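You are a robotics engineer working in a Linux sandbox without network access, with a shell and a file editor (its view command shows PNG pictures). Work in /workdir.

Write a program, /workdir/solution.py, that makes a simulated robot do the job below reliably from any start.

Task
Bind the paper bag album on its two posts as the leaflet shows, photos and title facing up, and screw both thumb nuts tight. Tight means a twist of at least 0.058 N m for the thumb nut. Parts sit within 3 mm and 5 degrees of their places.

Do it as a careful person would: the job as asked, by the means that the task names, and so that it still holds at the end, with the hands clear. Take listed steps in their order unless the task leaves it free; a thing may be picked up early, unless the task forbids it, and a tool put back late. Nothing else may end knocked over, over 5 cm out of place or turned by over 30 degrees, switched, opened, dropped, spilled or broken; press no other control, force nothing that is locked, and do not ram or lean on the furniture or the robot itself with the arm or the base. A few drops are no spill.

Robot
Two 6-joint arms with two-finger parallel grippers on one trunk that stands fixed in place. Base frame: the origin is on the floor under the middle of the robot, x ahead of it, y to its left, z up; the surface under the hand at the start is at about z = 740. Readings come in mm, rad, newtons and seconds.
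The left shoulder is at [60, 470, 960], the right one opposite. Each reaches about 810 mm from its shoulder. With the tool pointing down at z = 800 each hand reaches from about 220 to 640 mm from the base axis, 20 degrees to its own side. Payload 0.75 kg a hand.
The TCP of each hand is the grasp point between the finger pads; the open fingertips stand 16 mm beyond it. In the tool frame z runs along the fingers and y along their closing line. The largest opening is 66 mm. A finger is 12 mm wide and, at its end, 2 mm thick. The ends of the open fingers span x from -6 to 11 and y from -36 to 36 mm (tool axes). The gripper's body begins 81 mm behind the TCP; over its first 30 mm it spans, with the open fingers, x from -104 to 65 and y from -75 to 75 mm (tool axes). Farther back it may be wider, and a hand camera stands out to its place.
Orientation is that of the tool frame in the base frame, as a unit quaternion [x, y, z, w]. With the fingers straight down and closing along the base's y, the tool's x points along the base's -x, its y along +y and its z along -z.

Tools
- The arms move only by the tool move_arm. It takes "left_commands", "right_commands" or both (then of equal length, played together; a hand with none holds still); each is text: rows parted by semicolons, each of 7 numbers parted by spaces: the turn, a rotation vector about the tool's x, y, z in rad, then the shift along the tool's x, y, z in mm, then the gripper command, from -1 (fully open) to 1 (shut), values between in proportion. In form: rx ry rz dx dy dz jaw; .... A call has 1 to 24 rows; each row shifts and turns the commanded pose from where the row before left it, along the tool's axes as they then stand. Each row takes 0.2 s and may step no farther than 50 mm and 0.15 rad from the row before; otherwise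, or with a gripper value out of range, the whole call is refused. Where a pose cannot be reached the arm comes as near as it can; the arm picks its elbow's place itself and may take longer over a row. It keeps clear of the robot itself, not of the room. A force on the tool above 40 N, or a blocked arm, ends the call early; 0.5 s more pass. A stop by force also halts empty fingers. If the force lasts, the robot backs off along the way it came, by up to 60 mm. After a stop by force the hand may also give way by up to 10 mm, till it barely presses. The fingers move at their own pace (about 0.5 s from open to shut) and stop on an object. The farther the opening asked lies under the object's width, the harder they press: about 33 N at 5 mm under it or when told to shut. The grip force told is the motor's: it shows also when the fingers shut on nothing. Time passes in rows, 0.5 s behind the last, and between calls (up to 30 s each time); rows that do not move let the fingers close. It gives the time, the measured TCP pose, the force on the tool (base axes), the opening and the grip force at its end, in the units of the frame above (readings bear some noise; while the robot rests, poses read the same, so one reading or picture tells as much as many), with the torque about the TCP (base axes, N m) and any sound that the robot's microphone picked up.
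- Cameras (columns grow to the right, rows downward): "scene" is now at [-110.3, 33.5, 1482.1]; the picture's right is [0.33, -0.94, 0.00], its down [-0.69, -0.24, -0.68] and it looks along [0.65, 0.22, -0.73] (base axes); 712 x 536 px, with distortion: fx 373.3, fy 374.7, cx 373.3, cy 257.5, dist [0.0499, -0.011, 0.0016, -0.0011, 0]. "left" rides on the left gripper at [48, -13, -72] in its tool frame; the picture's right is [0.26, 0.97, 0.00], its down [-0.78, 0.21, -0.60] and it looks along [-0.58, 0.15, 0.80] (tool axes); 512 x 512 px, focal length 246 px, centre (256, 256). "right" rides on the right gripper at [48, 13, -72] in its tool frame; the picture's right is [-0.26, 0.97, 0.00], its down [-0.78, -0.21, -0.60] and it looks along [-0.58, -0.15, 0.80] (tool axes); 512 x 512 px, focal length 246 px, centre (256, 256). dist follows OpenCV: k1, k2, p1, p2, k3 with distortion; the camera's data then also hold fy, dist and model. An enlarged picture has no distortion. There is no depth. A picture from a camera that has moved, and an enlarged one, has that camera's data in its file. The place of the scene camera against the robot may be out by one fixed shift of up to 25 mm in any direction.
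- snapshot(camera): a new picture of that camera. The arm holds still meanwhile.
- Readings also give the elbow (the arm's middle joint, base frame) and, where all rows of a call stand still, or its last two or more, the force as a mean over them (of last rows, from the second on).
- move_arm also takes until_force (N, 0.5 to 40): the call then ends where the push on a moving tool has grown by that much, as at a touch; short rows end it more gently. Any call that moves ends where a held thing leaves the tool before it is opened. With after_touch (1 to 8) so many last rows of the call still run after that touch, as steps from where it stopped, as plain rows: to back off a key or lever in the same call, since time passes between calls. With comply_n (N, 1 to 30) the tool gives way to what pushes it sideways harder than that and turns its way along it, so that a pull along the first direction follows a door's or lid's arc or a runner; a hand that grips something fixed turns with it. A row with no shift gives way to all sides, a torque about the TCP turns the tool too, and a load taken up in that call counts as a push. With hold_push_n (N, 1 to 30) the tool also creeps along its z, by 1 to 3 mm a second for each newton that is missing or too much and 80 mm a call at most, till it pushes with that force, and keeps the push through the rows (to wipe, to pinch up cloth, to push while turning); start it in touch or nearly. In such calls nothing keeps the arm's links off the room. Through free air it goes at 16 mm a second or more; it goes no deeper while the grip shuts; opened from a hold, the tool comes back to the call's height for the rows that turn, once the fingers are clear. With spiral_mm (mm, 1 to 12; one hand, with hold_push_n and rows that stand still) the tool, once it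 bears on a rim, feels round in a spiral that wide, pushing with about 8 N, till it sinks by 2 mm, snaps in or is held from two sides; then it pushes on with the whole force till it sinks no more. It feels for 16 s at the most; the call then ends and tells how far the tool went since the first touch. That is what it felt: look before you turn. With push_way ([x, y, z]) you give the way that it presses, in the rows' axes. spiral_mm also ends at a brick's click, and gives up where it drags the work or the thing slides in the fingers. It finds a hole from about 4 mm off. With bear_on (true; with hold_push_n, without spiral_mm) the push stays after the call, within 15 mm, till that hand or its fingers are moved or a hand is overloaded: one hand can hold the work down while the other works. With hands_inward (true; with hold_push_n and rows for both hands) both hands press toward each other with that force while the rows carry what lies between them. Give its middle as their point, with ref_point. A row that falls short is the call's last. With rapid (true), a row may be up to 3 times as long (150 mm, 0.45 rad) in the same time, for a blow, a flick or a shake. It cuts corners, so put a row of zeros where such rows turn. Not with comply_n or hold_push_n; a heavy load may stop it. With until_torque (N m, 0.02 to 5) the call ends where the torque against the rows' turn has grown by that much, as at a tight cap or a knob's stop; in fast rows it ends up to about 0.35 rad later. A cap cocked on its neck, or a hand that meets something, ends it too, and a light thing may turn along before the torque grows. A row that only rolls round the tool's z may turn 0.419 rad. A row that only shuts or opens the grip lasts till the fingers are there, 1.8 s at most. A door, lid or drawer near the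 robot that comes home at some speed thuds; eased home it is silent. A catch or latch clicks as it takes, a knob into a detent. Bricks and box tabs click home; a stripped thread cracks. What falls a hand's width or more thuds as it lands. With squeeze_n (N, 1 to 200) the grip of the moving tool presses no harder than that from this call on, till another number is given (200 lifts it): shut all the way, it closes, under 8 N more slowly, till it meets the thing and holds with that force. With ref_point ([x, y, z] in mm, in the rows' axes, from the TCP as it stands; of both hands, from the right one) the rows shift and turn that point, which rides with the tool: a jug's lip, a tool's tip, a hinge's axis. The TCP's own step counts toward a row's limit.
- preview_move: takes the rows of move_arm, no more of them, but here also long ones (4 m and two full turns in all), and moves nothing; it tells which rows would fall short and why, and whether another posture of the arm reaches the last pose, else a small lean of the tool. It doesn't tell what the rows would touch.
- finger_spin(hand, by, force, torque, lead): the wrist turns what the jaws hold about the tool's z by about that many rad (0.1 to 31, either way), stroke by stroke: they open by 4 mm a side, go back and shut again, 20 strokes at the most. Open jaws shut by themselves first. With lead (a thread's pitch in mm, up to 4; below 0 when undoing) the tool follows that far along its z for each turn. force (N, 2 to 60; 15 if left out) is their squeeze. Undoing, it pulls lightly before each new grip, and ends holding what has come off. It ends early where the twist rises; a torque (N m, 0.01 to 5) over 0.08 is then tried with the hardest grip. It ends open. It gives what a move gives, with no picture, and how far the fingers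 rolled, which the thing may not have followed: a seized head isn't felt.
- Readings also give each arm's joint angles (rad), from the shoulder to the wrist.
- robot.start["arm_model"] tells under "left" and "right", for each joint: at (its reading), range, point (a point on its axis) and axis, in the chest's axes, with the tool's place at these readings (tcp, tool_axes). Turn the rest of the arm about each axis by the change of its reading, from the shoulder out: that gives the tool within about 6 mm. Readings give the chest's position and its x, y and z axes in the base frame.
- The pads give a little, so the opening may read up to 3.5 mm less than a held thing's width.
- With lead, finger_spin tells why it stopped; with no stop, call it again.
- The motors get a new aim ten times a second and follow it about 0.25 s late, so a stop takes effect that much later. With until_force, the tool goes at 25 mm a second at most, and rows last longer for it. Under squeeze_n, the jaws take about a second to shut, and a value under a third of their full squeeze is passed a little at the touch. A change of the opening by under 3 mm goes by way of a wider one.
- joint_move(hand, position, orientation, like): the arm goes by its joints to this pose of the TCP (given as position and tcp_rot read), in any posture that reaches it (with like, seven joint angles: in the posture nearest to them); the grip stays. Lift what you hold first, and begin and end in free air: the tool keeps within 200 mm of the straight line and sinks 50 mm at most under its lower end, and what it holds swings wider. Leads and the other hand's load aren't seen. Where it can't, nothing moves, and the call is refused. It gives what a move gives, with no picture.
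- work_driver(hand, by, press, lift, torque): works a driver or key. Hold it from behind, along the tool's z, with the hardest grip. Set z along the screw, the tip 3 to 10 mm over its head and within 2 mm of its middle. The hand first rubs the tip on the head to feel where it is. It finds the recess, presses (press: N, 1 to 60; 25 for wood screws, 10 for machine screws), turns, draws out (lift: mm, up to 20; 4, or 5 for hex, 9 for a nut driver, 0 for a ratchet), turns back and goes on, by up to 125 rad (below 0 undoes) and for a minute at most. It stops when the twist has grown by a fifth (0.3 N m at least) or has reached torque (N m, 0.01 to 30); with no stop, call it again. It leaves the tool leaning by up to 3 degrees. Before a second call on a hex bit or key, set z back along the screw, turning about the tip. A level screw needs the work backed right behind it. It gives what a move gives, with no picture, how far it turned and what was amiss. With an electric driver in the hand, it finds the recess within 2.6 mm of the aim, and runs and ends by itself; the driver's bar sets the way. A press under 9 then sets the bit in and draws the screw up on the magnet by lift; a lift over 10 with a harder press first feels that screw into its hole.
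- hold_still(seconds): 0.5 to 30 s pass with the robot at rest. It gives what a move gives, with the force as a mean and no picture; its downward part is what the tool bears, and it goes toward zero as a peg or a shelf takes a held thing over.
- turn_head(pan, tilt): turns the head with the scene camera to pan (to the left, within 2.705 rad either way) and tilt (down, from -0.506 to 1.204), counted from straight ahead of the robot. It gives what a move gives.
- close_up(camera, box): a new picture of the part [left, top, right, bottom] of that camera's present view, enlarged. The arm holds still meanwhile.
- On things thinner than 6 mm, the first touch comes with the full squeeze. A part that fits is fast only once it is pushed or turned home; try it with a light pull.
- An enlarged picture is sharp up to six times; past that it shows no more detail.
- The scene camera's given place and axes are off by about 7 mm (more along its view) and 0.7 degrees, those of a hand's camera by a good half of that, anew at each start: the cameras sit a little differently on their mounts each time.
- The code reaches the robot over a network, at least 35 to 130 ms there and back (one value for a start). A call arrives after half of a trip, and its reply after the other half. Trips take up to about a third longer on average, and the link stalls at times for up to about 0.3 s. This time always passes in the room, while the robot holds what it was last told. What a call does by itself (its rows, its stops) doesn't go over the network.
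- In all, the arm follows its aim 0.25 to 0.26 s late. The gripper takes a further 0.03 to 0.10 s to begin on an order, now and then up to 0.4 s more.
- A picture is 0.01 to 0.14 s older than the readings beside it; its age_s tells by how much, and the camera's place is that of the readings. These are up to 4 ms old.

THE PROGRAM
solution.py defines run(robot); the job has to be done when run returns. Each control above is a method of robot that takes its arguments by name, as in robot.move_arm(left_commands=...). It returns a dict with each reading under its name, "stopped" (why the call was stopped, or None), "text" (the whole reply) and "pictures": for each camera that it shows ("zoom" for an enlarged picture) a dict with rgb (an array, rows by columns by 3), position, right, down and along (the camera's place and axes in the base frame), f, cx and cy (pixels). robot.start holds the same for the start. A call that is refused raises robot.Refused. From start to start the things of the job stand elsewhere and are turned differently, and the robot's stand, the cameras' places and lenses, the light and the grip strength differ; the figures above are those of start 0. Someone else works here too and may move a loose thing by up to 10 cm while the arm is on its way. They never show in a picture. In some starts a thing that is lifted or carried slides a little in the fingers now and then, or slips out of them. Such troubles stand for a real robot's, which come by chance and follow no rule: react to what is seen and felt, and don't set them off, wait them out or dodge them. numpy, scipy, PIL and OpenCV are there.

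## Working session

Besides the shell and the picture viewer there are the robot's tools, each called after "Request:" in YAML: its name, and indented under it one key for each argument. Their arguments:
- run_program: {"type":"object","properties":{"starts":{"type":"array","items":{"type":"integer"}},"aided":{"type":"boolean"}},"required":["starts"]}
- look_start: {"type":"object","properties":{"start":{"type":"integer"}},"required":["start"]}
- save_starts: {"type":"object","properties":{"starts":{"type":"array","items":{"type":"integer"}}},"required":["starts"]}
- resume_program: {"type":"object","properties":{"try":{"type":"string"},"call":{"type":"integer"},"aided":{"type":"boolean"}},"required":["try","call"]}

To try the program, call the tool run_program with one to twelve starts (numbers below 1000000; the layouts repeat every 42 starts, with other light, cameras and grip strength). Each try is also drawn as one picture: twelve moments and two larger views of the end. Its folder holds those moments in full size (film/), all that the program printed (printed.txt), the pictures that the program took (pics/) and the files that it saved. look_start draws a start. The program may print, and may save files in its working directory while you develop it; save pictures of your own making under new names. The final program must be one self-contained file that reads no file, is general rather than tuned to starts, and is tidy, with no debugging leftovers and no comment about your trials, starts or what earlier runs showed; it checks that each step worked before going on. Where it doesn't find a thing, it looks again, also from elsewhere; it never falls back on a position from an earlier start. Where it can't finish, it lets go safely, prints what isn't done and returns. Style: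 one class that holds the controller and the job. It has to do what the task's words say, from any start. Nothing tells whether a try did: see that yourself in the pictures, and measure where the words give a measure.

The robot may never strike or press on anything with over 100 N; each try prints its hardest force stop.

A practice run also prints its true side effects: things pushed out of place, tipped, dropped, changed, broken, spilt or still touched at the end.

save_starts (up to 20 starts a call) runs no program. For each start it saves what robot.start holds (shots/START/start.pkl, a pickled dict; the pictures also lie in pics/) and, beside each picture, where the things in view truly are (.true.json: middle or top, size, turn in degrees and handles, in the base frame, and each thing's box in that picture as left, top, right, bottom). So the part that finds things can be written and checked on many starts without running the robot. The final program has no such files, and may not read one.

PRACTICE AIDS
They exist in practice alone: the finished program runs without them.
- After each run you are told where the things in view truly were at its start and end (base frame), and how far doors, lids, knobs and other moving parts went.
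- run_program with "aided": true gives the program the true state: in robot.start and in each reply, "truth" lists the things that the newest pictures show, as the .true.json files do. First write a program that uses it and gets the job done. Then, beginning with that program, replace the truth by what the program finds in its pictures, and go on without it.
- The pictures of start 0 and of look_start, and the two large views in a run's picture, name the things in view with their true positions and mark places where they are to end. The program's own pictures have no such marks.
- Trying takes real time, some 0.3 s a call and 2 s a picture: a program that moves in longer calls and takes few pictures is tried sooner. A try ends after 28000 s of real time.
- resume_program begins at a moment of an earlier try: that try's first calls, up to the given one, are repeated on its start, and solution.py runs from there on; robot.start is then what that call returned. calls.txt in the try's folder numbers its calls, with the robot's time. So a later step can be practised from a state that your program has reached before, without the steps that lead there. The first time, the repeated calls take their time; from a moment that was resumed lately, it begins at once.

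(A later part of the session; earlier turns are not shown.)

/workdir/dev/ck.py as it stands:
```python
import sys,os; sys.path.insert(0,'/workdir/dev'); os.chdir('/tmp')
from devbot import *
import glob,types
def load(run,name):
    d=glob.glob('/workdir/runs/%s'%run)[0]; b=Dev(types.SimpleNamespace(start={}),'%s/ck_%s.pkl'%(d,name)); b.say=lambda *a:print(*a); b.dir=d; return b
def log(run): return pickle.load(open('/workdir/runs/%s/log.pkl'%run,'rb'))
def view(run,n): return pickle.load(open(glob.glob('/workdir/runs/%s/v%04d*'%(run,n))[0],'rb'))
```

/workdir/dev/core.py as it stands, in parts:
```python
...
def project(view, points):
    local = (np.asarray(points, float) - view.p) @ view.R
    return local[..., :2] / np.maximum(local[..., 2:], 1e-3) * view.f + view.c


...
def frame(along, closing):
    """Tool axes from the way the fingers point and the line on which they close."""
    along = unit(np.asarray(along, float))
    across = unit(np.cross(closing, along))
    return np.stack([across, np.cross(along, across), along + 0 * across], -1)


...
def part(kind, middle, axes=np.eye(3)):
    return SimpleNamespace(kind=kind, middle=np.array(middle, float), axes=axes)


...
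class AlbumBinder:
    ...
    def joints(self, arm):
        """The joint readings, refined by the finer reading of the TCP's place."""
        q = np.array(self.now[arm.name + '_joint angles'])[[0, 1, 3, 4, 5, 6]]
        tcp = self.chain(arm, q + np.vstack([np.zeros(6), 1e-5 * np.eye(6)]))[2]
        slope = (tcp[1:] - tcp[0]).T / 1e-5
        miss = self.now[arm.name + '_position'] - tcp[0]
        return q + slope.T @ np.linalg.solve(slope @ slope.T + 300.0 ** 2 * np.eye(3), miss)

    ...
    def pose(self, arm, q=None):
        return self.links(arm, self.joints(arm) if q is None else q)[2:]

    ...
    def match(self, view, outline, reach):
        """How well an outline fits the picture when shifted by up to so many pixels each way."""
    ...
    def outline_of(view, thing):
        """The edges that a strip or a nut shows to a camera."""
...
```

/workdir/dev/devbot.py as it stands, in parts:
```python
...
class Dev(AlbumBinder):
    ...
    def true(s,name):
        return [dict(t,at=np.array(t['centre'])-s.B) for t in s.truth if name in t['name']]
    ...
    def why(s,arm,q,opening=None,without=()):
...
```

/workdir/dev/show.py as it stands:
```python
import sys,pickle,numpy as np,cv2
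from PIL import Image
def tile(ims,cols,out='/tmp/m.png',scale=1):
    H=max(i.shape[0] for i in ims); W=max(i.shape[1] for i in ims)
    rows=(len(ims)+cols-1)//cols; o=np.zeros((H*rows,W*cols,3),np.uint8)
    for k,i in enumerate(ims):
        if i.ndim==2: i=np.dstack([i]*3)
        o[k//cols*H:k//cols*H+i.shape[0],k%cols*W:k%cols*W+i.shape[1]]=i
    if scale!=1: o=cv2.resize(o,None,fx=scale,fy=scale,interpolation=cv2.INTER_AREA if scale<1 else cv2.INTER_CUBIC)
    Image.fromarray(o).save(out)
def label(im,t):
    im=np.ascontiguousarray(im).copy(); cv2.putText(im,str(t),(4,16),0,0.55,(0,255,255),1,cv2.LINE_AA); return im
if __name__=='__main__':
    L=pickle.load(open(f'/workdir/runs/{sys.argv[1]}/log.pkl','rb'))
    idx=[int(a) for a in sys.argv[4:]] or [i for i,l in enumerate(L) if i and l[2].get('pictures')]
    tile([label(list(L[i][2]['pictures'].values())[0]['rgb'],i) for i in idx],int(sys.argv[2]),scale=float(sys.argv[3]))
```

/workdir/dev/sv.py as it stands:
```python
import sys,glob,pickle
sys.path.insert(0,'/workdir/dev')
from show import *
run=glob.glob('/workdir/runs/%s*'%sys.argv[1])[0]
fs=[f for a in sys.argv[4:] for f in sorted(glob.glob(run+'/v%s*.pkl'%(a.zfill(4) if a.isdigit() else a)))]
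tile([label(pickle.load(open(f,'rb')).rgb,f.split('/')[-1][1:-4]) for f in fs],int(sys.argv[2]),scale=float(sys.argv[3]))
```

```bash
cd /workdir/runs; grep -E "STEP|TROUBLE|survey|plan |see_nut|MISSED|NOT THERE|STOP" 033_start69/out.txt | cut -c1-250 | head -60
```

```text
0 STEP prepare (0,) t 0.0 real 0
11   survey s[53, 189, 760] n[-122, -9, 764] n[-20, 87, 764] s[-24, 262, 760] s[-128, 253, 760]
33 STEP free_nuts (0,) t 52.6 real 53
37   survey s[53, 189, 760] n[-122, -9, 764] n[-20, 87, 764] s[-24, 262, 760] s[-128, 253, 760]
40   see_nut (array([-120.68,   -8.8 ,  764.5 ]), array([0., 0., 1.]), np.float32(1.5))
43   see_nut (array([-19.05,  86.62, 764.5 ]), array([0., 0., 1.]), np.float32(1.5))
43 STEP bind_sheet (0, 0) t 64.9 real 68
68 STEP bind_strip (4, 0) t 100.8 real 106
74   survey s[53, 189, 760] n[-121, -9, 764] n[-19, 87, 764] s[-24, 262, 760] s[-128, 253, 760]
77   plan strip10 left 0.9 final [ 53.15 189.13 760.  ] tool [ 0.15  0.23 -0.96] skew 0.00
103 STEP bind_sheet (1, 0) t 151.9 real 162
129 STEP bind_strip (3, 0) t 192.6 real 203
129   plan strip13 left 0.9 final [-23.85 262.18 760.  ] tool [ 0.02  0.27 -0.96] skew 0.00
158 STEP bind_sheet (2, 0) t 232.2 real 246
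180 STEP bind_strip (2, 0) t 265.9 real 287
180   plan strip14 left 0.9 final [-128.01  253.09  760.  ] tool [-0.2  -0.19 -0.96] skew 0.00
210 STEP bind_sheet (3, 0) t 313.7 real 341
232 STEP bind_strip (1, 0) t 345.8 real 379
232   plan strip15 right 24.5 [-110.   70.  760.] [ 145.25 -100.15  760.  ] tool [ 0.43  0.46 -0.78] skew 0.60
249   MISSED
253   survey n[-121, -9, 764] n[-19, 87, 764]
260   plan strip18 right 24.5 [-110.   70.  760.] [ 144.85 -100.03  760.  ] tool [ 0.43  0.46 -0.78] skew 0.60
274   MISSED
278   survey n[-121, -9, 764] n[-19, 87, 764]
304   plan strip21 right 24.7 [-110.   70.  760.] [145.   -99.95 760.  ] tool [ 0.43  0.46 -0.78] skew 0.60
314 STOP stopped in row 10 (right hand): the force on the tool passed its limit at 41 N (the readings are from after the stop); the commanded pose is now the measured one t: 511.1 | left_position: [405.0, 487.7, 1105.4] | left_tcp_rot: [-0.026, 0.995
321   MISSED
325   survey n[-121, -9, 764] n[-19, 87, 764]
333   plan strip24 right 29.1 [-110.   70.  760.] [144.9  -99.75 760.  ] tool [ 0.43  0.46 -0.78] skew 0.60
341 STOP stopped in row 10 (right hand): the force on the tool passed its limit at 46 N (the readings are from after the stop); the commanded pose is now the measured one t: 563.0 | left_position: [406.7, 487.5, 1102.2] | left_tcp_rot: [-0.031, 0.996
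348   MISSED
352   survey n[-121, -9, 764] n[-19, 87, 764]
369   plan strip27 right 24.7 [-110.   70.  760.] [145.2  -99.75 760.  ] tool [ 0.43  0.46 -0.78] skew 0.60
378 STOP stopped in row 10 (right hand): the force on the tool passed its limit at 41 N (the readings are from after the stop); the commanded pose is now the measured one t: 640.0 | left_position: [410.3, 485.4, 1109.4] | left_tcp_rot: [-0.025, 0.995
385   MISSED
389   survey n[-121, -9, 764] n[-19, 87, 764]
404   plan strip30 right 30.4 [-110.   70.  760.] [145.14 -99.75 760.  ] tool [ 0.43  0.46 -0.78] skew 0.60
412 STOP stopped in row 10 (right hand): the force on the tool passed its limit at 44 N (the readings are from after the stop); the commanded pose is now the measured one t: 706.8 | left_position: [411.0, 484.6, 1110.3] | left_tcp_rot: [-0.025, 0.995
417 STOP stopped in row 1 (right hand): the force on the tool passed its limit at 40 N (the readings are from after the stop); the commanded pose is now the measured one t: 712.2 | left_position: [411.1, 484.6, 1110.7] | left_tcp_rot: [-0.025, 0.995,
420   MISSED
424   survey n[-121, -9, 764] n[-19, 87, 764]
426   plan strip33 right 29.3 [-110.   70.  760.] [ 145.7  -101.65  760.  ] tool [ 0.43  0.46 -0.78] skew 0.60
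436 STOP stopped in row 10 (right hand): the force on the tool passed its limit at 44 N (the readings are from after the stop); the commanded pose is now the measured one t: 750.0 | left_position: [410.3, 484.9, 1101.3] | left_tcp_rot: [-0.031, 0.996
443   MISSED
447   survey n[-121, -9, 764] n[-19, 87, 764]
450 STOP stopped in row 3 (left hand): the force on the tool passed its limit at 40 N (the readings are from after the stop); the commanded pose is now the measured one t: 771.6 | left_position: [617.7, 123.8, 935.1] | left_tcp_rot: [-0.653, 0.719, -
451 TROUBLE RuntimeError('the left arm was stopped on its way') travel:814 < look_at:1221 < search:1247 < fetch:1604 < bind_strip:1629
453 STEP bind_strip (1, 1) t 776.4 real 869
460   survey n[-121, -9, 764] n[-19, 87, 764]
488 TROUBLE RuntimeError('no loose strip was found within reach') fetch:1607 < bind_strip:1629
490 STEP bind_strip (1, 2) t 855.1 real 922
497   survey n[-121, -9, 764] n[-19, 87, 764]
499   plan strip41 right 30.3 [-110.  -90.  760.] [ 141.3  -101.85  760.  ] tool [ 0.44  0.47 -0.77] skew 0.60
508 STOP stopped in row 10 (right hand): the force on the tool passed its limit at 45 N (the readings are from after the stop); the commanded pose is now the measured one t: 886.6 | left_position: [407.5, 489.2, 1109.0] | left_tcp_rot: [-0.024, 0.995
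515   MISSED
516 STOP stopped in row 5 (right hand): the force on the tool passed its limit at 40 N (the readings are from after the stop); the commanded pose is now the measured one t: 897.6 | left_position: [407.7, 489.2, 1109.7] | left_tcp_rot: [-0.024, 0.995,
517 TROUBLE RuntimeError('the right arm was stopped on its way') travel:814 < park:818 < survey:1160 < search:1244 < fetch:1604 < bind_strip:1629
520 STEP bind_strip (1, 3) t 905.1 real 986
530   survey s[139, -105, 760] n[134, -299, 764] n[-127, -10, 764] n[-19, 87, 764]
530   plan strip42 right 25.7 [-110.  -90.  760.] [ 139.4  -104.65  760.  ] tool [ 0.45  0.46 -0.77] skew 0.60
```

```bash
cd /workdir/runs; sed -n '/^232 STEP/,/^260 /p' 033_start69/out.txt | cut -c1-400; ls 033_start69 | grep -E "v02[3-5]"; ls 033_start69 | grep -v "^v0"; python3 - <<'E'
import json
for n in (24,27):
    import glob
    f=glob.glob('/workdir/shots/%d/pics/*scene*.true.json'%n)[0]
    d=json.load(open(f))
    d=d if isinstance(d,list) else d.get('things',d)
    print(n,[(t['name'],t.get('centre'),t.get('yaw')) for t in d if 'board' in t['name'] or 'leaflet' in t['name']])
E
```

```text
232 STEP bind_strip (1, 0) t 345.8 real 379
232   plan strip15 right 24.5 [-110.   70.  760.] [ 145.25 -100.15  760.  ] tool [ 0.43  0.46 -0.78] skew 0.60
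234   jaws 34.28 -> 34.6 0.0 dt 1.0
238 look right True 4.6 [0.3  0.21 1.16]
239   loose fit 0.87 share 0.92 [144.98 -99.95 760.  ] moved [-0.27  0.2   0.  ] -0.1
242   settle 1.62 in 2
245   settle 6.07 in 2
247   jaws 0 -> 0.0 10.9 dt 2.2
248   jaws 34.28 -> 34.0 0.1 dt 1.0
249   MISSED
249   TRUTH page[39, 0, 810] y-90 t0; strip[39, 51, 820] y90 t0; page[40, 0, 818] y-90 t0; strip[145, -100, 760] y-9 t0; page[38, 0, 826] y-91 t0; strip[39, 52, 812] y90 t0; page[38, 0, 834] y-91 t0; strip[39, 52, 828] y90 t0; cover[117, -235, 822] y-5 t90; nut[-121, -9, 765] y111 t0; nut[-19, 87, 765] y67 t0; cover[39, 0, 826] y-90 t0; leaflet[338, -86, 873] y-101 t0;
253   survey n[-121, -9, 764] n[-19, 87, 764]
255 look left True 21.4 [1.01 1.15 1.8 ]
257 look left True 9.5 [-0.54 -1.38 -0.01]
260 look right True 5.1 [ 0.36 -0.18 -0.49]
v0232_leftz.pkl
v0238_right.pkl
v0239_rightz.pkl
v0251_scene.pkl
v0252_scene.pkl
v0253_scene.pkl
v0255_left.pkl
v0257_left.pkl
calls.txt
ck_bind_sheet0.pkl
ck_bind_sheet1.pkl
ck_bind_sheet2.pkl
ck_bind_sheet3.pkl
ck_bind_strip2.pkl
ck_bind_strip3.pkl
ck_bind_strip4.pkl
ck_free_nuts.pkl
ck_prepare.pkl
film
film.png
log.pkl
out.txt
pics
printed.txt
solution.py
24 [('binding project board', [465.0, 80.0, 774.0], -90.0)]
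27 [('binding project board', [465.0, 80.0, 774.0], -90.0)]
```

```bash
cd /workdir; python3 dev/sv.py 033_start69 3 1 238 239 251; python3 - <<'E'
import sys; sys.path.insert(0,'/workdir/dev')
from ck import *
b=load('033_start69','bind_sheet3')
L=log('033_start69')
for n,c,k,r,st in L:
    if 236<=n<=249 and 'right_position' in r:
        b.now=r; b.right.state=st[1][1]; b.right.aim=st[1][0]
        q=b.joints(b.right); p,R=b.pose(b.right)
        print(n,c,p,'tip',p+R@[3.5,0,16],'q',q,'cmd',b.pose(b.right,st[1][0])[0],'F',r['right_ft_force'],r['right_grip_width'], b.why(b.right,q,34))
E
```

```text
236 move_arm [ 141.62 -113.86  837.87] tip [ 151.02 -104.3   828.45] q [0.65 0.96 0.95 0.16 0.49 2.81] cmd [  47.37 -256.8   922.58] F [-7.5, -6.9, 3.0] 34.6 {'mate': 925.0, 'sheet4': -2.9}
237 move_arm [ 140.73 -109.79  835.  ] tip [149.84 -99.99 825.55] q [0.65 0.98 0.92 0.24 0.51 2.81] cmd [ 145.57 -108.59  846.46] F [-5.0, -0.7, 14.3] 34.6 {'mate': 925.0, 'sheet4': -1.4}
240 move_arm [ 147.87 -108.88  838.37] tip [157.32 -98.94 829.43] q [0.64 0.98 0.92 0.24 0.47 2.79] cmd [ 141.41 -114.42  817.06] F [-8.4, -4.6, 25.1] 34.6 {'mate': 925.0, 'sheet4': -1.3}
241 move_arm [ 140.5  -111.92  831.28] tip [ 149.35 -102.65  821.08] q [0.65 1.01 0.85 0.17 0.61 2.87] cmd [ 142.15 -114.78  794.7 ] F [-7.7, -3.4, 20.7] 34.6 {'mate': 925.0, 'sheet4': -1.5}
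242 move_arm [ 143.33 -110.96  832.36] tip [ 152.18 -101.51  822.33] q [0.64 1.01 0.84 0.2  0.6  2.85] cmd [ 136.32 -116.28  792.78] F [-8.4, -5.2, 24.5] 34.6 {'mate': 925.0, 'sheet4': -1.4}
243 move_arm [ 153.72 -107.68  839.04] tip [163.35 -97.62 830.41] q [0.64 1.   0.9  0.24 0.45 2.76] cmd [ 138.48 -116.58  789.01] F [5.2, 4.2, 36.1] 34.6 {'mate': 925.0, 'sheet4': -1.7}
244 move_arm [ 147.81 -112.54  830.19] tip [ 156.74 -103.44  819.92] q [0.64 1.04 0.79 0.15 0.64 2.88] cmd [ 137.22 -118.55  767.85] F [-9.8, -6.7, 26.9] 34.6 {'mate': 925.0, 'sheet4': -1.5}
245 move_arm [ 150.03 -111.79  830.09] tip [ 159.05 -102.57  820.01] q [0.64 1.04 0.79 0.15 0.62 2.85] cmd [ 136.43 -118.56  779.18] F [1.4, 0.5, 32.1] 34.6 {'mate': 925.0, 'sheet4': -1.1}
246 move_arm [ 153.27 -111.77  830.47] tip [ 162.42 -102.47  820.57] q [0.64 1.04 0.79 0.14 0.6  2.83] cmd [ 132.63 -116.81  769.34] F [-9.5, -5.9, 29.9] 34.6 {'mate': 925.0, 'sheet4': -3.4}
247 move_arm [ 153.93 -111.73  830.25] tip [ 163.08 -102.41  820.38] q [0.64 1.04 0.79 0.14 0.6  2.82] cmd [ 140.41 -118.64  768.96] F [-11.4, -7.3, 30.5] 0.0 {'mate': 925.0, 'sheet4': -4.3}
248 move_arm [ 154.08 -111.59  830.33] tip [ 163.24 -102.26  820.46] q [0.64 1.04 0.79 0.14 0.6  2.82] cmd [ 140.41 -118.64  768.96] F [-12.5, -7.7, 30.4] 34.0 {'mate': 925.0, 'sheet4': -4.5}
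249 move_arm [ 154.93 -111.8   890.  ] tip [ 164.13 -102.49  880.15] q [0.64 0.98 0.72 0.12 0.73 2.86] cmd [ 140.41 -118.64  768.96] F [-0.3, -0.2, -4.1] 34.0 {'mate': 925.0}
```

View /tmp/m.png

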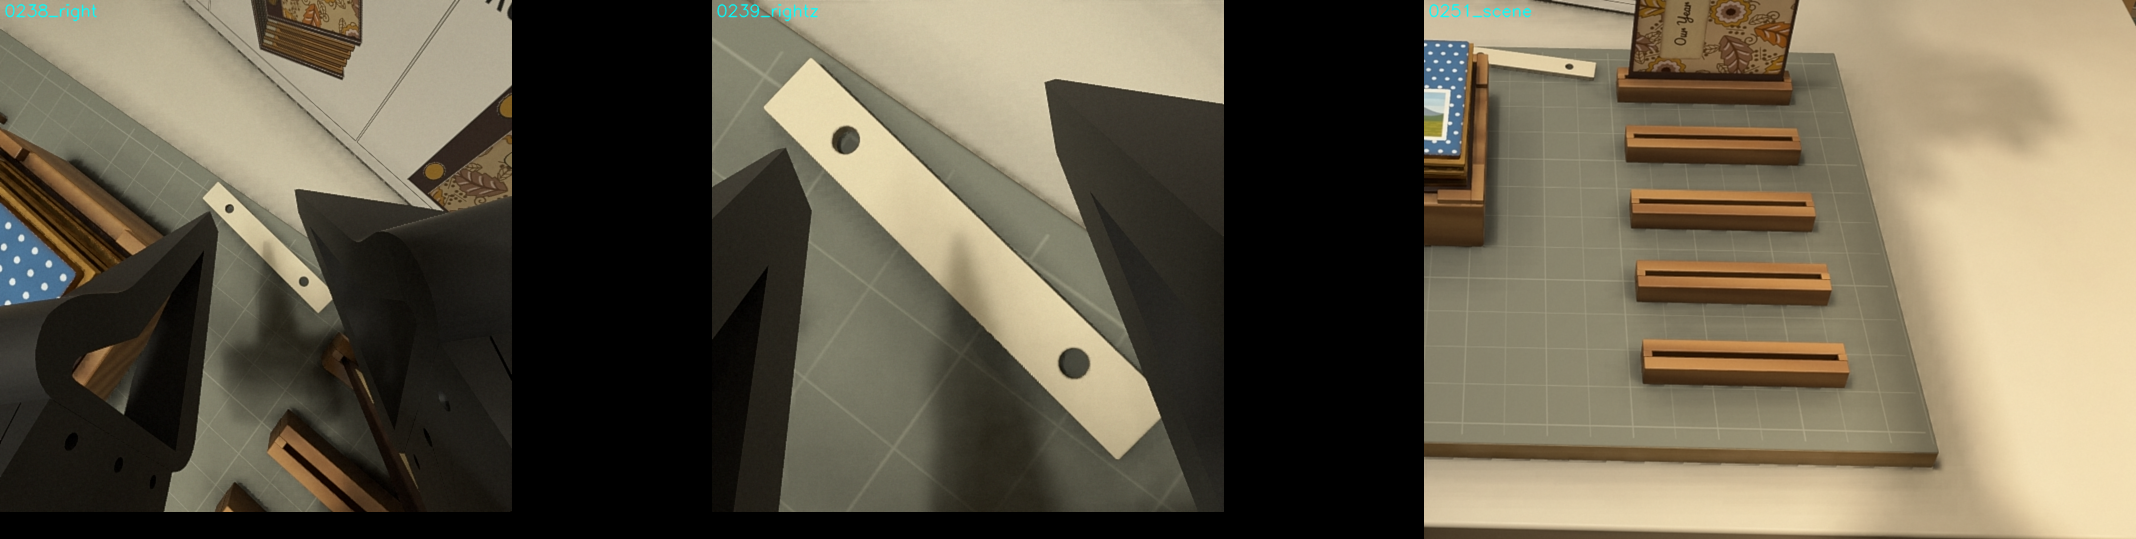

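```bash
cd /workdir/runs; grep -E "STEP|TROUBLE|plan |see_nut|MISSED|NOT THERE|STOP|stroke|height|TRUE|SOUND" 033_start47/out.txt | cut -c1-200 | head -50; grep hard 033_start47/out.txt | awk '{printf "%s ",$3}'; echo; grep hard 033_start47/out.txt | head -5; grep TRUTH 033_start47/out.txt | head -1 | cut -c1-600
```

```text
0 STEP prepare (0,) t 0.0 real 0
35 STEP free_nuts (0,) t 50.0 real 53
42   see_nut (array([133.59, 225.19, 764.5 ]), array([0., 0., 1.]), np.float32(1.47))
45   see_nut (array([121.23, 356.34, 750.67]), array([0.07, 0.65, 0.76]), np.float32(1.49))
45 STEP bind_sheet (0, 0) t 62.6 real 74
72 STEP bind_strip (4, 0) t 104.7 real 113
72   plan strip7 left 3.2 final [-94.05 126.15 760.  ] tool [ 0.57 -0.05 -0.82] skew 0.00
98 STEP bind_sheet (1, 0) t 146.9 real 157
119 STEP bind_strip (3, 0) t 180.4 real 192
119   plan strip9 left 3.8 final [-88.95 308.15 760.  ] tool [-0.48  0.12 -0.87] skew 0.00
146 STEP bind_sheet (2, 0) t 222.2 real 232
167 STEP bind_strip (2, 0) t 256.0 real 267
167   plan strip10 left 5.3 final [ 54.94 306.01 770.  ] tool [ 0.41  0.   -0.91] skew 0.00
195 STEP bind_sheet (3, 0) t 290.9 real 309
217 STEP bind_strip (1, 0) t 324.1 real 348
217   plan strip6 right 12.6 [-130.  -30.  760.] [-52.05  35.   760.  ] tool [ 0.07  0.27 -0.96] skew 0.00
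239   plan strip12 left 3.2 final [-132.    -33.79  760.  ] tool [ 0.   -0.57 -0.82] skew 0.00
263 STEP bind_sheet (4, 0) t 402.5 real 427
287 STEP fasten (1, 0) t 437.0 real 468
287   plan nut13 left 2.4 final [133.59 225.19 764.5 ] tool [ 0.4  -0.48 -0.78] skew 0.00
316   stroke left 45 [ 0.67 -0.18 -0.72]
823   nut height 847.4874243380776 [0.4]
823   TRUE [([76.0, 52.0, 848.0], [841.0, 855.0], 0), ([41.0, 0.0, 826.0], [803.0, 850.0], 0)]
823 TROUBLE RuntimeError('a nut did not come tight') fasten:1771
825 STEP fasten (1, 1) t 1594.5 real 2663
828   nut height 846.9852461276383 [0.49]
828   TRUE [([76.0, 52.0, 848.0], [841.0, 855.0], 0), ([41.0, 0.0, 826.0], [803.0, 850.0], 0)]
828   stroke left 45 [ 0.67 -0.18 -0.72]
1088   nut height 848.6637499840706 [0.39]
1088   TRUE [([76.0, 52.0, 848.0], [841.0, 855.0], 0), ([41.0, 0.0, 826.0], [803.0, 850.0], 0)]
1088 STEP fasten (0, 0) t 2080.5 real 3712
1088   plan nut14 left 12.4 [-130.   310.   764.5] [121.23 356.34 750.67] tool [ 0.14 -0.36 -0.92] skew 0.19
1093   NOT THERE
1093 TROUBLE KeyError('yaw') carry:1592 < fetch:1608 < fasten:1764
1096 STEP fasten (0, 1) t 2100.1 real 3730
1099   nut height None [0.13]
1099   TRUE [([76.0, 52.0, 848.0], [841.0, 855.0], 0), ([41.0, 0.0, 826.0], [803.0, 850.0], 0)]
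1106   see_nut (array([119.25, 355.74, 746.5 ]), array([0., 0., 1.]), np.float32(1.57))
1106   plan nut15 left 1.2 final [119.25 355.74 746.5 ] tool [ 0.17 -0.47 -0.87] skew 0.00
1134   stroke left 90 [ 0.59  0.   -0.81]
1144 TROUBLE RuntimeError('a nut is not on its post') turn_nut:1714 < screw_nut:1739 < fasten:1768
1148 STEP fasten (0, 2) t 2166.1 real 3789
1151   nut height 849.3006051842924 [0.38]
1151   TRUE [([6.0, 51.0, 853.0], [846.0, 860.0], 0), ([76.0, 51.0, 848.0], [841.0, 855.0], 0), ([41.0, -1.0, 826.0], [803.0, 850.0], 0)]
1151   stroke left 90 [ 0.59  0.   -0.81]
0.13 -0.03 0.02 0.02 0.10 0.11 0.09 0.08 0.14 0.08 0.14 0.06 0.06 0.12 0.09 0.08 0.05 0.17 0.18 0.08 0.05 0.03 0.12 0.11 0.09 0.07 0.14 0.16 0.08 0.11 0.15 0.08 0.11 0.09 0.08 0.09 0.07 0.08 0.15 0.12 0.14 0.14 0.18 0.18 0.04 0.06 0.08 0.14 
593   hard 0.13 [ 0.17 -4.2   1.56]
602   hard -0.03 [ 0.16 -3.74  1.03]
611   hard 0.02 [ 0.06 -3.96  1.24]
620   hard 0.02 [-0.05 -4.48  1.31]
631   hard 0.10 [-0.06 -4.05  4.7 ]
1145   TRUTH page[42, -1, 810] y-90 t0; strip[41, 52, 820] y-90 t0; page[42, -1, 818] y-90 t0; strip[40, 51, 836] y88 t0; page[41, 0, 826] y-90 t0; strip[42, 51, 812] y-90 t0; page[40, -1, 834] y-91 t0; strip[41, 59, 828] y-79 t0; cover[42, 0, 840] y-90 t0; nut[6, 51, 853] y-3 t0; nut[76, 51, 848] y96 t0; cover[41, -1, 826] y-90 t0; leaflet[324, 80, 873] y-86 t0;
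```

```bash
cd /workdir/runs; for r in 64 82; do grep -E "STEP|TROUBLE|plan |see_nut|MISSED|NOT THERE|STOP|stroke|height|SOUND" 033_start$r/out.txt | cut -c1-170 | head -70;  grep hard 033_start$r/out.txt | awk '{printf "%s ",$3}'; echo; done
```

```text
0 STEP prepare (0,) t 0.0 real 0
31 STEP free_nuts (0,) t 45.9 real 49
38   see_nut (array([-41.1 , 194.02, 764.5 ]), array([0., 0., 1.]), np.float32(1.53))
41   see_nut (array([ 58.87, 393.81, 748.8 ]), array([ 0.1, -1. ,  0. ]), np.float32(1.54))
41 STEP bind_sheet (0, 0) t 58.2 real 63
66 STEP bind_strip (4, 0) t 94.3 real 104
66   plan strip10 left 1.7 final [-114.7  293.2  760. ] tool [-0.4  -0.07 -0.91] skew 0.00
95 STEP bind_sheet (1, 0) t 140.1 real 154
120 STEP bind_strip (3, 0) t 177.9 real 191
120   plan strip8 left 6.2 final [-130.95   47.1   760.  ] tool [ 0.36 -0.19 -0.91] skew 0.30
131 STOP stopped in row 4 (left hand): the held thing left the tool; the commanded pose is now the measured one t: 197.4 | left_position: [376.3, 87.0, 795.6] | left_tcp_
132 TROUBLE RuntimeError('a part slipped out of the left hand') send:399 < follow:420 < glide:435 < take:1559 < carry:1592 < fetch:1608 < bind_strip:1629
137 STEP bind_strip (3, 1) t 209.7 real 217
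144   plan strip14 left 5.5 final [-130.41   46.91  760.  ] tool [ 0.31 -0.26 -0.91] skew 0.00
170 STEP bind_sheet (2, 0) t 255.1 real 265
198 STEP bind_strip (2, 0) t 293.1 real 312
198   plan strip13 left 6.9 final [-76.76 -72.94 760.  ] tool [-0.01 -0.41 -0.91] skew 0.30
210 STOP stopped in row 4 (left hand): the held thing left the tool; the commanded pose is now the measured one t: 321.4 | left_position: [445.4, -17.2, 790.7] | left_tcp
211 TROUBLE RuntimeError('a part slipped out of the left hand') send:399 < follow:420 < glide:435 < take:1559 < carry:1592 < fetch:1608 < bind_strip:1629
215 STEP bind_strip (2, 1) t 330.7 real 342
222   plan strip18 left 5.9 final [-76.76 -73.01 760.  ] tool [ 0.04 -0.4  -0.91] skew 0.30
247 STEP bind_sheet (3, 0) t 376.4 real 398
268 STEP bind_strip (1, 0) t 408.2 real 432
268   plan strip17 right 15.9 [-130.   30.  760.] [  88.3 -126.   760. ] tool [ 0.74  0.08 -0.67] skew 0.30
290   plan strip21 left 1.8 final [-129.9   33.8  760. ] tool [-0.01 -0.41 -0.91] skew 0.00
318 STEP bind_sheet (4, 0) t 483.9 real 507
341 STEP fasten (1, 0) t 517.1 real 546
341   plan nut22 left 1.4 final [-41.1  194.02 764.5 ] tool [ 0.58  0.1  -0.81] skew 0.00
355 STOP stopped in row 15 (left hand): the held thing left the tool; the commanded pose is now the measured one t: 547.5 | left_position: [538.7, 163.9, 883.4] | left_tc
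356 TROUBLE RuntimeError('a part slipped out of the left hand') send:399 < follow:420 < travel:813 < set_nut:1672 < fasten:1765
360 STEP fasten (1, 1) t 555.0 real 576
363   nut height None [0.16]
370   see_nut (array([ 49.26, 147.61, 766.8 ]), array([-0.8 ,  0.59,  0.  ]), np.float32(1.51))
370   plan nut24 left 9.6 [-130.  230.  767.] [ 49.26 147.61 766.8 ] tool [ 0.28 -0.2  -0.94] skew 0.00
393   see_nut (array([-133.68,  230.11,  766.8 ]), array([-0.71, -0.71,  0.  ]), np.float32(1.55))
393   plan nut26 left 1.4 final [-133.68  230.11  766.8 ] tool [ 0.57  0.57 -0.59] skew 0.00
416   stroke left 45 [ 0.57 -0.15 -0.81]
718   nut height 847.9101031373879 [0.39]
718 STEP fasten (0, 0) t 1264.5 real 1791
718   plan nut27 left 9.1 [-130.  150.  767.] [ 58.87 393.81 748.8 ] tool [-0.03  0.34 -0.94] skew 0.00
743   see_nut (array([-124.64,  148.57,  766.8 ]), array([0.71, 0.71, 0.  ]), np.float32(1.52))
743   plan nut28 left 1.3 final [-124.64  148.57  766.8 ] tool [-0.57 -0.57 -0.59] skew 0.00
830 TROUBLE RuntimeError('a nut did not go onto its post') set_nut:1687 < fasten:1765
840 STEP fasten (0, 1) t 1396.5 real 1955
843   nut height None [0.18]
850   see_nut (array([-129.49,  307.99,  764.5 ]), array([ 0.,  0., -1.]), np.float32(1.32))
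850   plan nut29 left 10.0 [-130.  150.  767.] [-129.49  307.99  764.5 ] tool [-0.4  -0.7  -0.59] skew 0.00
873   see_nut (array([-129.26,  149.07,  766.8 ]), array([-0.67, -0.74,  0.  ]), np.float32(1.54))
873   plan nut30 left 0.8 final [-129.26  149.07  766.8 ] tool [ 0.58  0.64 -0.5 ] skew 0.00
898   stroke left 90 [ 0.34  0.03 -0.94]
1017 TROUBLE RuntimeError('a nut is not on its post') turn_nut:1714 < screw_nut:1739 < fasten:1768
1021 STEP fasten (0, 2) t 1772.2 real 2576
1024   nut height 849.6045871433188 [0.34]
1024   stroke left 90 [ 0.34  0.03 -0.94]
1048 TROUBLE RuntimeError('a nut is not on its post') turn_nut:1714 < screw_nut:1739 < fasten:1768
1052 STEP fasten (0, 3) t 1824.5 real 2651
1055   nut height 849.4558272862203 [0.36]
1055   stroke left 90 [ 0.34  0.03 -0.94]
1066 TROUBLE RuntimeError('a nut is not on its post') turn_nut:1714 < screw_nut:1739 < fasten:1768
1070 STEP fasten (0, 4) t 1851.4 real 2674
1073   nut height 848.6083453587131 [0.39]
1073   stroke left 90 [ 0.34  0.03 -0.94]
1103 STOP stopped in row 18 (left hand): the held thing left the tool; the commanded pose is now the measured one t: 1912.3 | left_position: [528.5, 76.3, 863.8] | left_t
0.43 0.16 0.18 0.04 0.06 
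0 STEP prepare (0,) t 0.0 real 0
34 STEP free_nuts (0,) t 53.6 real 56
41   see_nut (array([-187.78,  -92.41,  746.5 ]), array([ 0.,  0., -1.]), np.float32(1.39))
45   see_nut (array([ 54.64,  87.09, 764.5 ]), array([0., 0., 1.]), np.float32(1.4))
45 STEP bind_sheet (0, 0) t 71.5 real 74
73 STEP bind_strip (4, 0) t 109.6 real 116
73   plan strip10 left 8.6 final [ 55.36 258.97 770.  ] tool [ 0.63  0.   -0.78] skew 0.00
101 STEP bind_sheet (1, 0) t 161.3 real 158
125 STEP bind_strip (3, 0) t 194.1 real 189
125   plan strip7 left 9.8 final [-128.13   61.85  760.  ] tool [-0.43 -0.46 -0.78] skew 0.00
157 STEP bind_sheet (2, 0) t 246.6 real 233
178 STEP bind_strip (2, 0) t 277.7 real 268
178   plan strip11 left 9.8 final [-77.93 321.15 760.  ] tool [ 0.62 -0.08 -0.78] skew 0.00
209 STEP bind_sheet (3, 0) t 331.0 real 313
228 STEP bind_strip (1, 0) t 359.5 real 344
228   plan strip8 left 10.3 final [142.19 165.05 760.  ] tool [ 0.23 -0.59 -0.78] skew 0.00
254 STEP bind_sheet (4, 0) t 399.5 real 383
277 STEP fasten (1, 0) t 429.1 real 418
277   plan nut9 left 9.6 final [ 54.64  87.09 764.5 ] tool [ 0.31 -0.55 -0.78] skew 0.00
303   stroke right 45 [ 0.24  0.65 -0.72]
573   nut height 849.2678620714178 [0.52]
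573 STEP fasten (0, 0) t 1119.8 real 1761
573   plan nut6 right 10.5 [ -90. -110.  767.] [-187.78  -92.41  746.5 ] tool [ 0.62 -0.52 -0.59] skew 0.00
600   see_nut (array([ -91.1 , -112.76,  766.8 ]), array([ 0.71, -0.71,  0.  ]), np.float32(1.58))
600   plan nut12 right 8.7 [-130.   -30.   764.5] [ -91.1  -112.76  766.8 ] tool [-0.42  0.42 -0.81] skew 0.00
626   see_nut (array([-130.91,  -27.83,  764.5 ]), array([ 0.,  0., -1.]), np.float32(1.37))
626   plan nut13 right 10.5 [ -90. -110.  767.] [-130.91  -27.83  764.5 ] tool [-0.28  0.76 -0.59] skew 0.00
649   see_nut (array([ -89.08, -111.6 ,  766.8 ]), array([ 0.71, -0.71,  0.  ]), np.float32(1.54))
649   plan nut14 right 8.7 [-130.   -30.   764.5] [ -89.08 -111.6   766.8 ] tool [-0.42  0.42 -0.81] skew 0.00
671   see_nut None
691   see_nut None
702   see_nut None
707   see_nut None
710   see_nut None
713   see_nut None
716   see_nut None
716 TROUBLE RuntimeError('no loose nut was found within reach') fetch:1607 < fasten:1764
718 STEP fasten (0, 1) t 1361.7 real 1979
722   nut height None [0.18]
730   see_nut None
744   see_nut None
761   see_nut None
766   see_nut None
769   see_nut None
772   see_nut None
775   see_nut None
778   see_nut None
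778 TROUBLE RuntimeError('no loose nut was found within reach') fetch:1607 < fasten:1764
780 STEP fasten (0, 2) t 1469.2 real 2069
783   nut height None [0.13]
790   see_nut None
813   see_nut None
818   see_nut (array([-129.8 ,  -28.66,  764.5 ]), array([ 0.,  0., -1.]), np.float32(1.4))
818   plan nut32 right 10.5 [ -90. -110.  767.] [-129.8   -28.66  764.5 ] tool [-0.28  0.76 -0.59] skew 0.00
845   see_nut (array([ -94.24, -113.11,  766.8 ]), array([ 0.74, -0.67,  0.  ]), np.float32(1.54))
845   plan nut33 right 4.0 final [ -94.24 -113.11  766.8 ] tool [-0.6   0.54 -0.59] skew 0.00
936 TROUBLE RuntimeError('a nut did not go onto its post') set_nut:1687 < fasten:1765
946 STEP fasten (0, 3) t 1683.6 real 2305
950   nut height None [0.17]
958   see_nut (array([-124.2 ,  -30.15,  766.8 ]), array([ 1.  , -0.05,  0.  ]), np.float32(1.49))
958   plan nut34 right 9.0 [-130.  -30.  767.] [-124.2   -30.15  766.8 ] tool [-0.34  0.02 -0.94] skew 0.00
985   see_nut (array([-128.99,  -31.4 ,  766.8 ]), array([-1.,  0.,  0.]), np.float32(1.56))
985   plan nut35 right 0.8 final [-128.99  -31.4   766.8 ] tool [ 0.87 -0.   -0.5 ] skew 0.00
1015   stroke right 90 [-0.    0.59 -0.81]
0.18 0.26 0.22 
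```

```bash
cd /workdir; python3 - <<'E'
import sys; sys.path.insert(0,'/workdir/dev')
from ck import *
for run,ns in (('033_start82',(41,600,626,649,671,818,845,958,985)),('033_start64',(41,370,393,743,850,873))):
    L=log(run); B=load(run,'prepare').B; tr=None
    for n,c,k,r,st in L:
        if r.get('truth'): tr=r['truth']
        if n in ns: print(run,n,c,[((np.array(t['centre'])-B).tolist(),t['yaw'],t['tilt'],{k:v for k,v in t.items() if k not in('name','centre','yaw','tilt','box','size','foot_top_z')}) for t in tr if 'nut' in t['name'] and t['centre'][2]<800])
E
python3 dev/sv.py 033_start82 5 0.6 41 600 626 649 671 818 845 958 985; cp /tmp/m.png /tmp/m1.png;  python3 dev/sv.py 033_start64 6 0.5 41 370 393 743 850 873; cp /tmp/m.png /tmp/m2.png
```

```text
033_start82 41 close_up [([-188.0, -93.0, 747.0], -144.0, 180, {}), ([55.0, 87.0, 765.0], -32.0, 0, {})]
033_start82 600 close_up [([-91.0, -111.0, 766.0], -136.0, 90, {})]
033_start82 626 close_up [([-130.0, -28.0, 765.0], -142.0, 180, {})]
033_start82 649 close_up [([-90.0, -111.0, 766.0], 46.0, 90, {})]
033_start82 671 close_up [([-129.0, -28.0, 765.0], 81.0, 180, {})]
033_start82 818 close_up [([-129.0, -28.0, 765.0], 81.0, 180, {})]
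033_start82 845 close_up [([-94.0, -112.0, 766.0], -133.0, 90, {})]
033_start82 958 close_up [([-124.0, -30.0, 766.0], 88.0, 90, {})]
033_start82 985 close_up [([-129.0, -31.0, 766.0], -90.0, 90, {})]
033_start64 41 close_up [([59.0, 394.0, 748.0], -175.0, 90, {}), ([-41.0, 194.0, 765.0], 33.0, 0, {})]
033_start64 370 close_up [([59.0, 394.0, 748.0], -175.0, 90, {}), ([51.0, 147.0, 766.0], 52.0, 90, {})]
033_start64 393 close_up [([59.0, 394.0, 748.0], -175.0, 90, {}), ([-134.0, 230.0, 766.0], -45.0, 90, {})]
033_start64 743 close_up [([-124.0, 147.0, 766.0], 136.0, 90, {})]
033_start64 850 close_up [([-129.0, 308.0, 765.0], 109.0, 180, {})]
033_start64 873 close_up [([-129.0, 148.0, 766.0], -43.0, 90, {})]
```

View /tmp/m1.png

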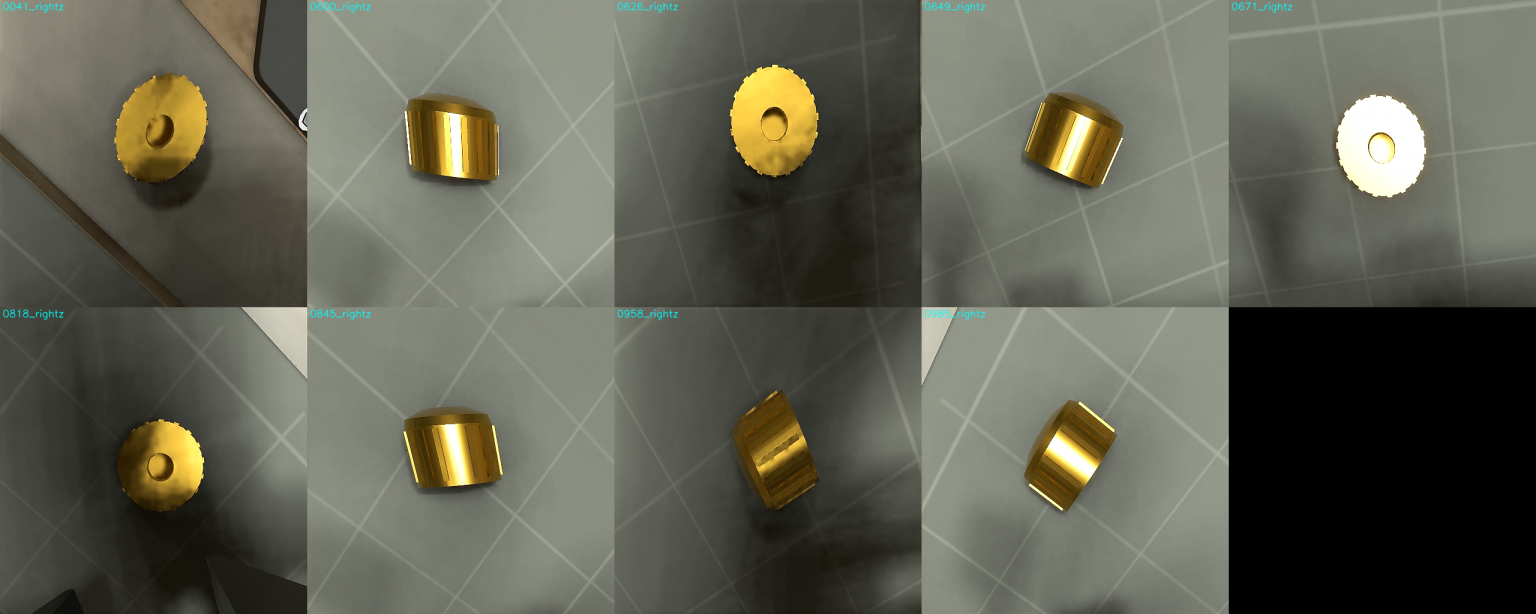

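View /tmp/m2.png

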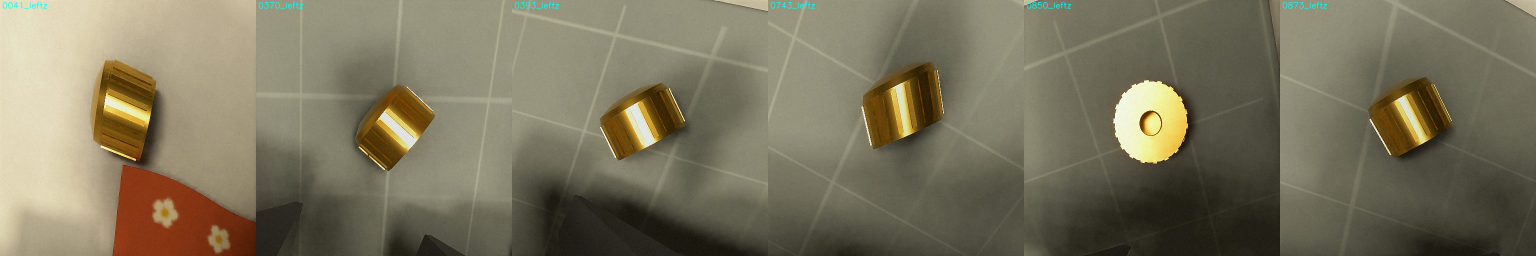

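```bash
cd /workdir; cat > /tmp/t1.py <<'E'
import sys; sys.path.insert(0,'/workdir/dev')
from ck import *
from show import *
import re
ims=[]
for run in ('033_start82','033_start64'):
    b=load(run,'prepare')
    for l in open('/workdir/runs/%s/out.txt'%run):
        m=re.match(r'(\d+)\s+see_nut \(array\((\[.*?\])\), array\((\[.*?\])\)',l)
        if not m: continue
        n=int(m[1]); p=np.array(eval(m[2])); a=np.array(eval(m[3]))
        if abs(a[2])>.5: continue
        v=view(run,n); im=v.rgb.copy()
        u=project(v,[p,p+12*a]).round().astype(int)
        cv2.arrowedLine(im,tuple(u[0]),tuple(u[1]),(255,0,0),2)
        o=project(v,b.outline_of(v,part('nut',p,frame(a,Z)))[:,0])
        for x in o: cv2.circle(im,tuple(x.round().astype(int)),1,(0,255,255),-1)
        c=u[0]; ims.append(label(np.ascontiguousarray(cv2.getRectSubPix(im,(300,300),(float(c[0]),float(c[1])))),str(n)))
tile(ims,5,scale=1)
E
python3 /tmp/t1.py; grep -n -A14 "^743   plan" runs/033_start64/out.txt | cut -c1-200;  sed -n '/^76[0-9]/,/^830/p' runs/033_start64/out.txt | cut -c1-160 | head -50
```

```text
285:743   plan nut28 left 1.3 final [-124.64  148.57  766.8 ] tool [-0.57 -0.57 -0.59] skew 0.00
286-744   jaws 25.0 -> 25.6 0.0 dt 2.2
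287-747 look left True 11.5 [ 0.01  0.35 -0.71]
288-748   loose fit 0.37 share 1.00 [-123.27  149.77  766.8 ] moved [1.37 1.2  0.  ] 0.0
289-751   settle 1.25 in 2
290-754   settle 2.50 in 2
291-756   jaws 0 -> 16.6 12.6 dt 1.4
292-759 look left True 9.1 [-0.12  0.    0.64]
293-760   settle 0.70 in 1
294-761   post moved [-0.28  0.93  0.  ]
295-761   held nut [ 1.19 -0.99 -1.53] rel [-15.47  -1.19  13.   -85.84   0.08  13.  ]
296-769   settle 1.59 in 8
297-772   held nut [-0.38  0.24  0.93] rel [  6.82  -4.9    8.4  -63.55  -3.63   8.4 ]
298-774 look left True 14.2 [-0.06  0.11  0.6 ]
299-775   settle 1.20 in 1
760   settle 0.70 in 1
761   post moved [-0.28  0.93  0.  ]
761   held nut [ 1.19 -0.99 -1.53] rel [-15.47  -1.19  13.   -85.84   0.08  13.  ]
769   settle 1.59 in 8
772   held nut [-0.38  0.24  0.93] rel [  6.82  -4.9    8.4  -63.55  -3.63   8.4 ]
774 look left True 14.2 [-0.06  0.11  0.6 ]
775   settle 1.20 in 1
776   post moved [ 0.39 -0.22  0.  ]
776   held nut [ 0.31 -0.19 -0.97] rel [-15.82  -1.58  15.09 -85.81  -0.53  15.09]
781   settle 0.21 in 5
784   held nut [ 0.04 -0.05  0.03] rel [  4.61  -3.52  11.75 -65.38  -2.47  11.75]
786 look left True 7.1 [-0.01  0.04  0.31]
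787   settle 1.86 in 1
788   post moved [-0.09  0.11  0.  ]
788   held nut [ 0.34 -0.32 -0.95] rel [-14.47  -1.81  16.3  -84.54  -0.65  16.3 ]
796   settle 2.13 in 8
799   held nut [-0.38  0.36  0.92] rel [  6.32  -3.84   9.93 -63.75  -2.67   9.93]
801 look left True 7.7 [-0.07 -0.01  0.24]
802   settle 1.38 in 1
803   post moved [0.14 0.02 0.  ]
803   held nut [ 0.34 -0.31 -0.95] rel [-16.29  -2.42  14.57 -86.21  -1.24  14.57]
811   settle 0.95 in 8
814   held nut [-0.38  0.29  0.93] rel [  5.23  -2.75  11.19 -64.7   -1.57  11.19]
816 look left True 9.5 [-0.29 -0.04 -0.27]
817   settle 1.02 in 1
818   post moved [-0.95  0.65  0.  ]
818   held nut [ 0.61 -0.54 -1.96] rel [-14.92  -1.65  15.76 -85.8    0.18  15.76]
826   settle 1.20 in 8
829   held nut [ 0.39 -0.21 -0.92] rel [  5.5   -3.12  13.37 -65.38  -1.29  13.37]
830 TROUBLE RuntimeError('a nut did not go onto its post') set_nut:1687 < fasten:1765
```

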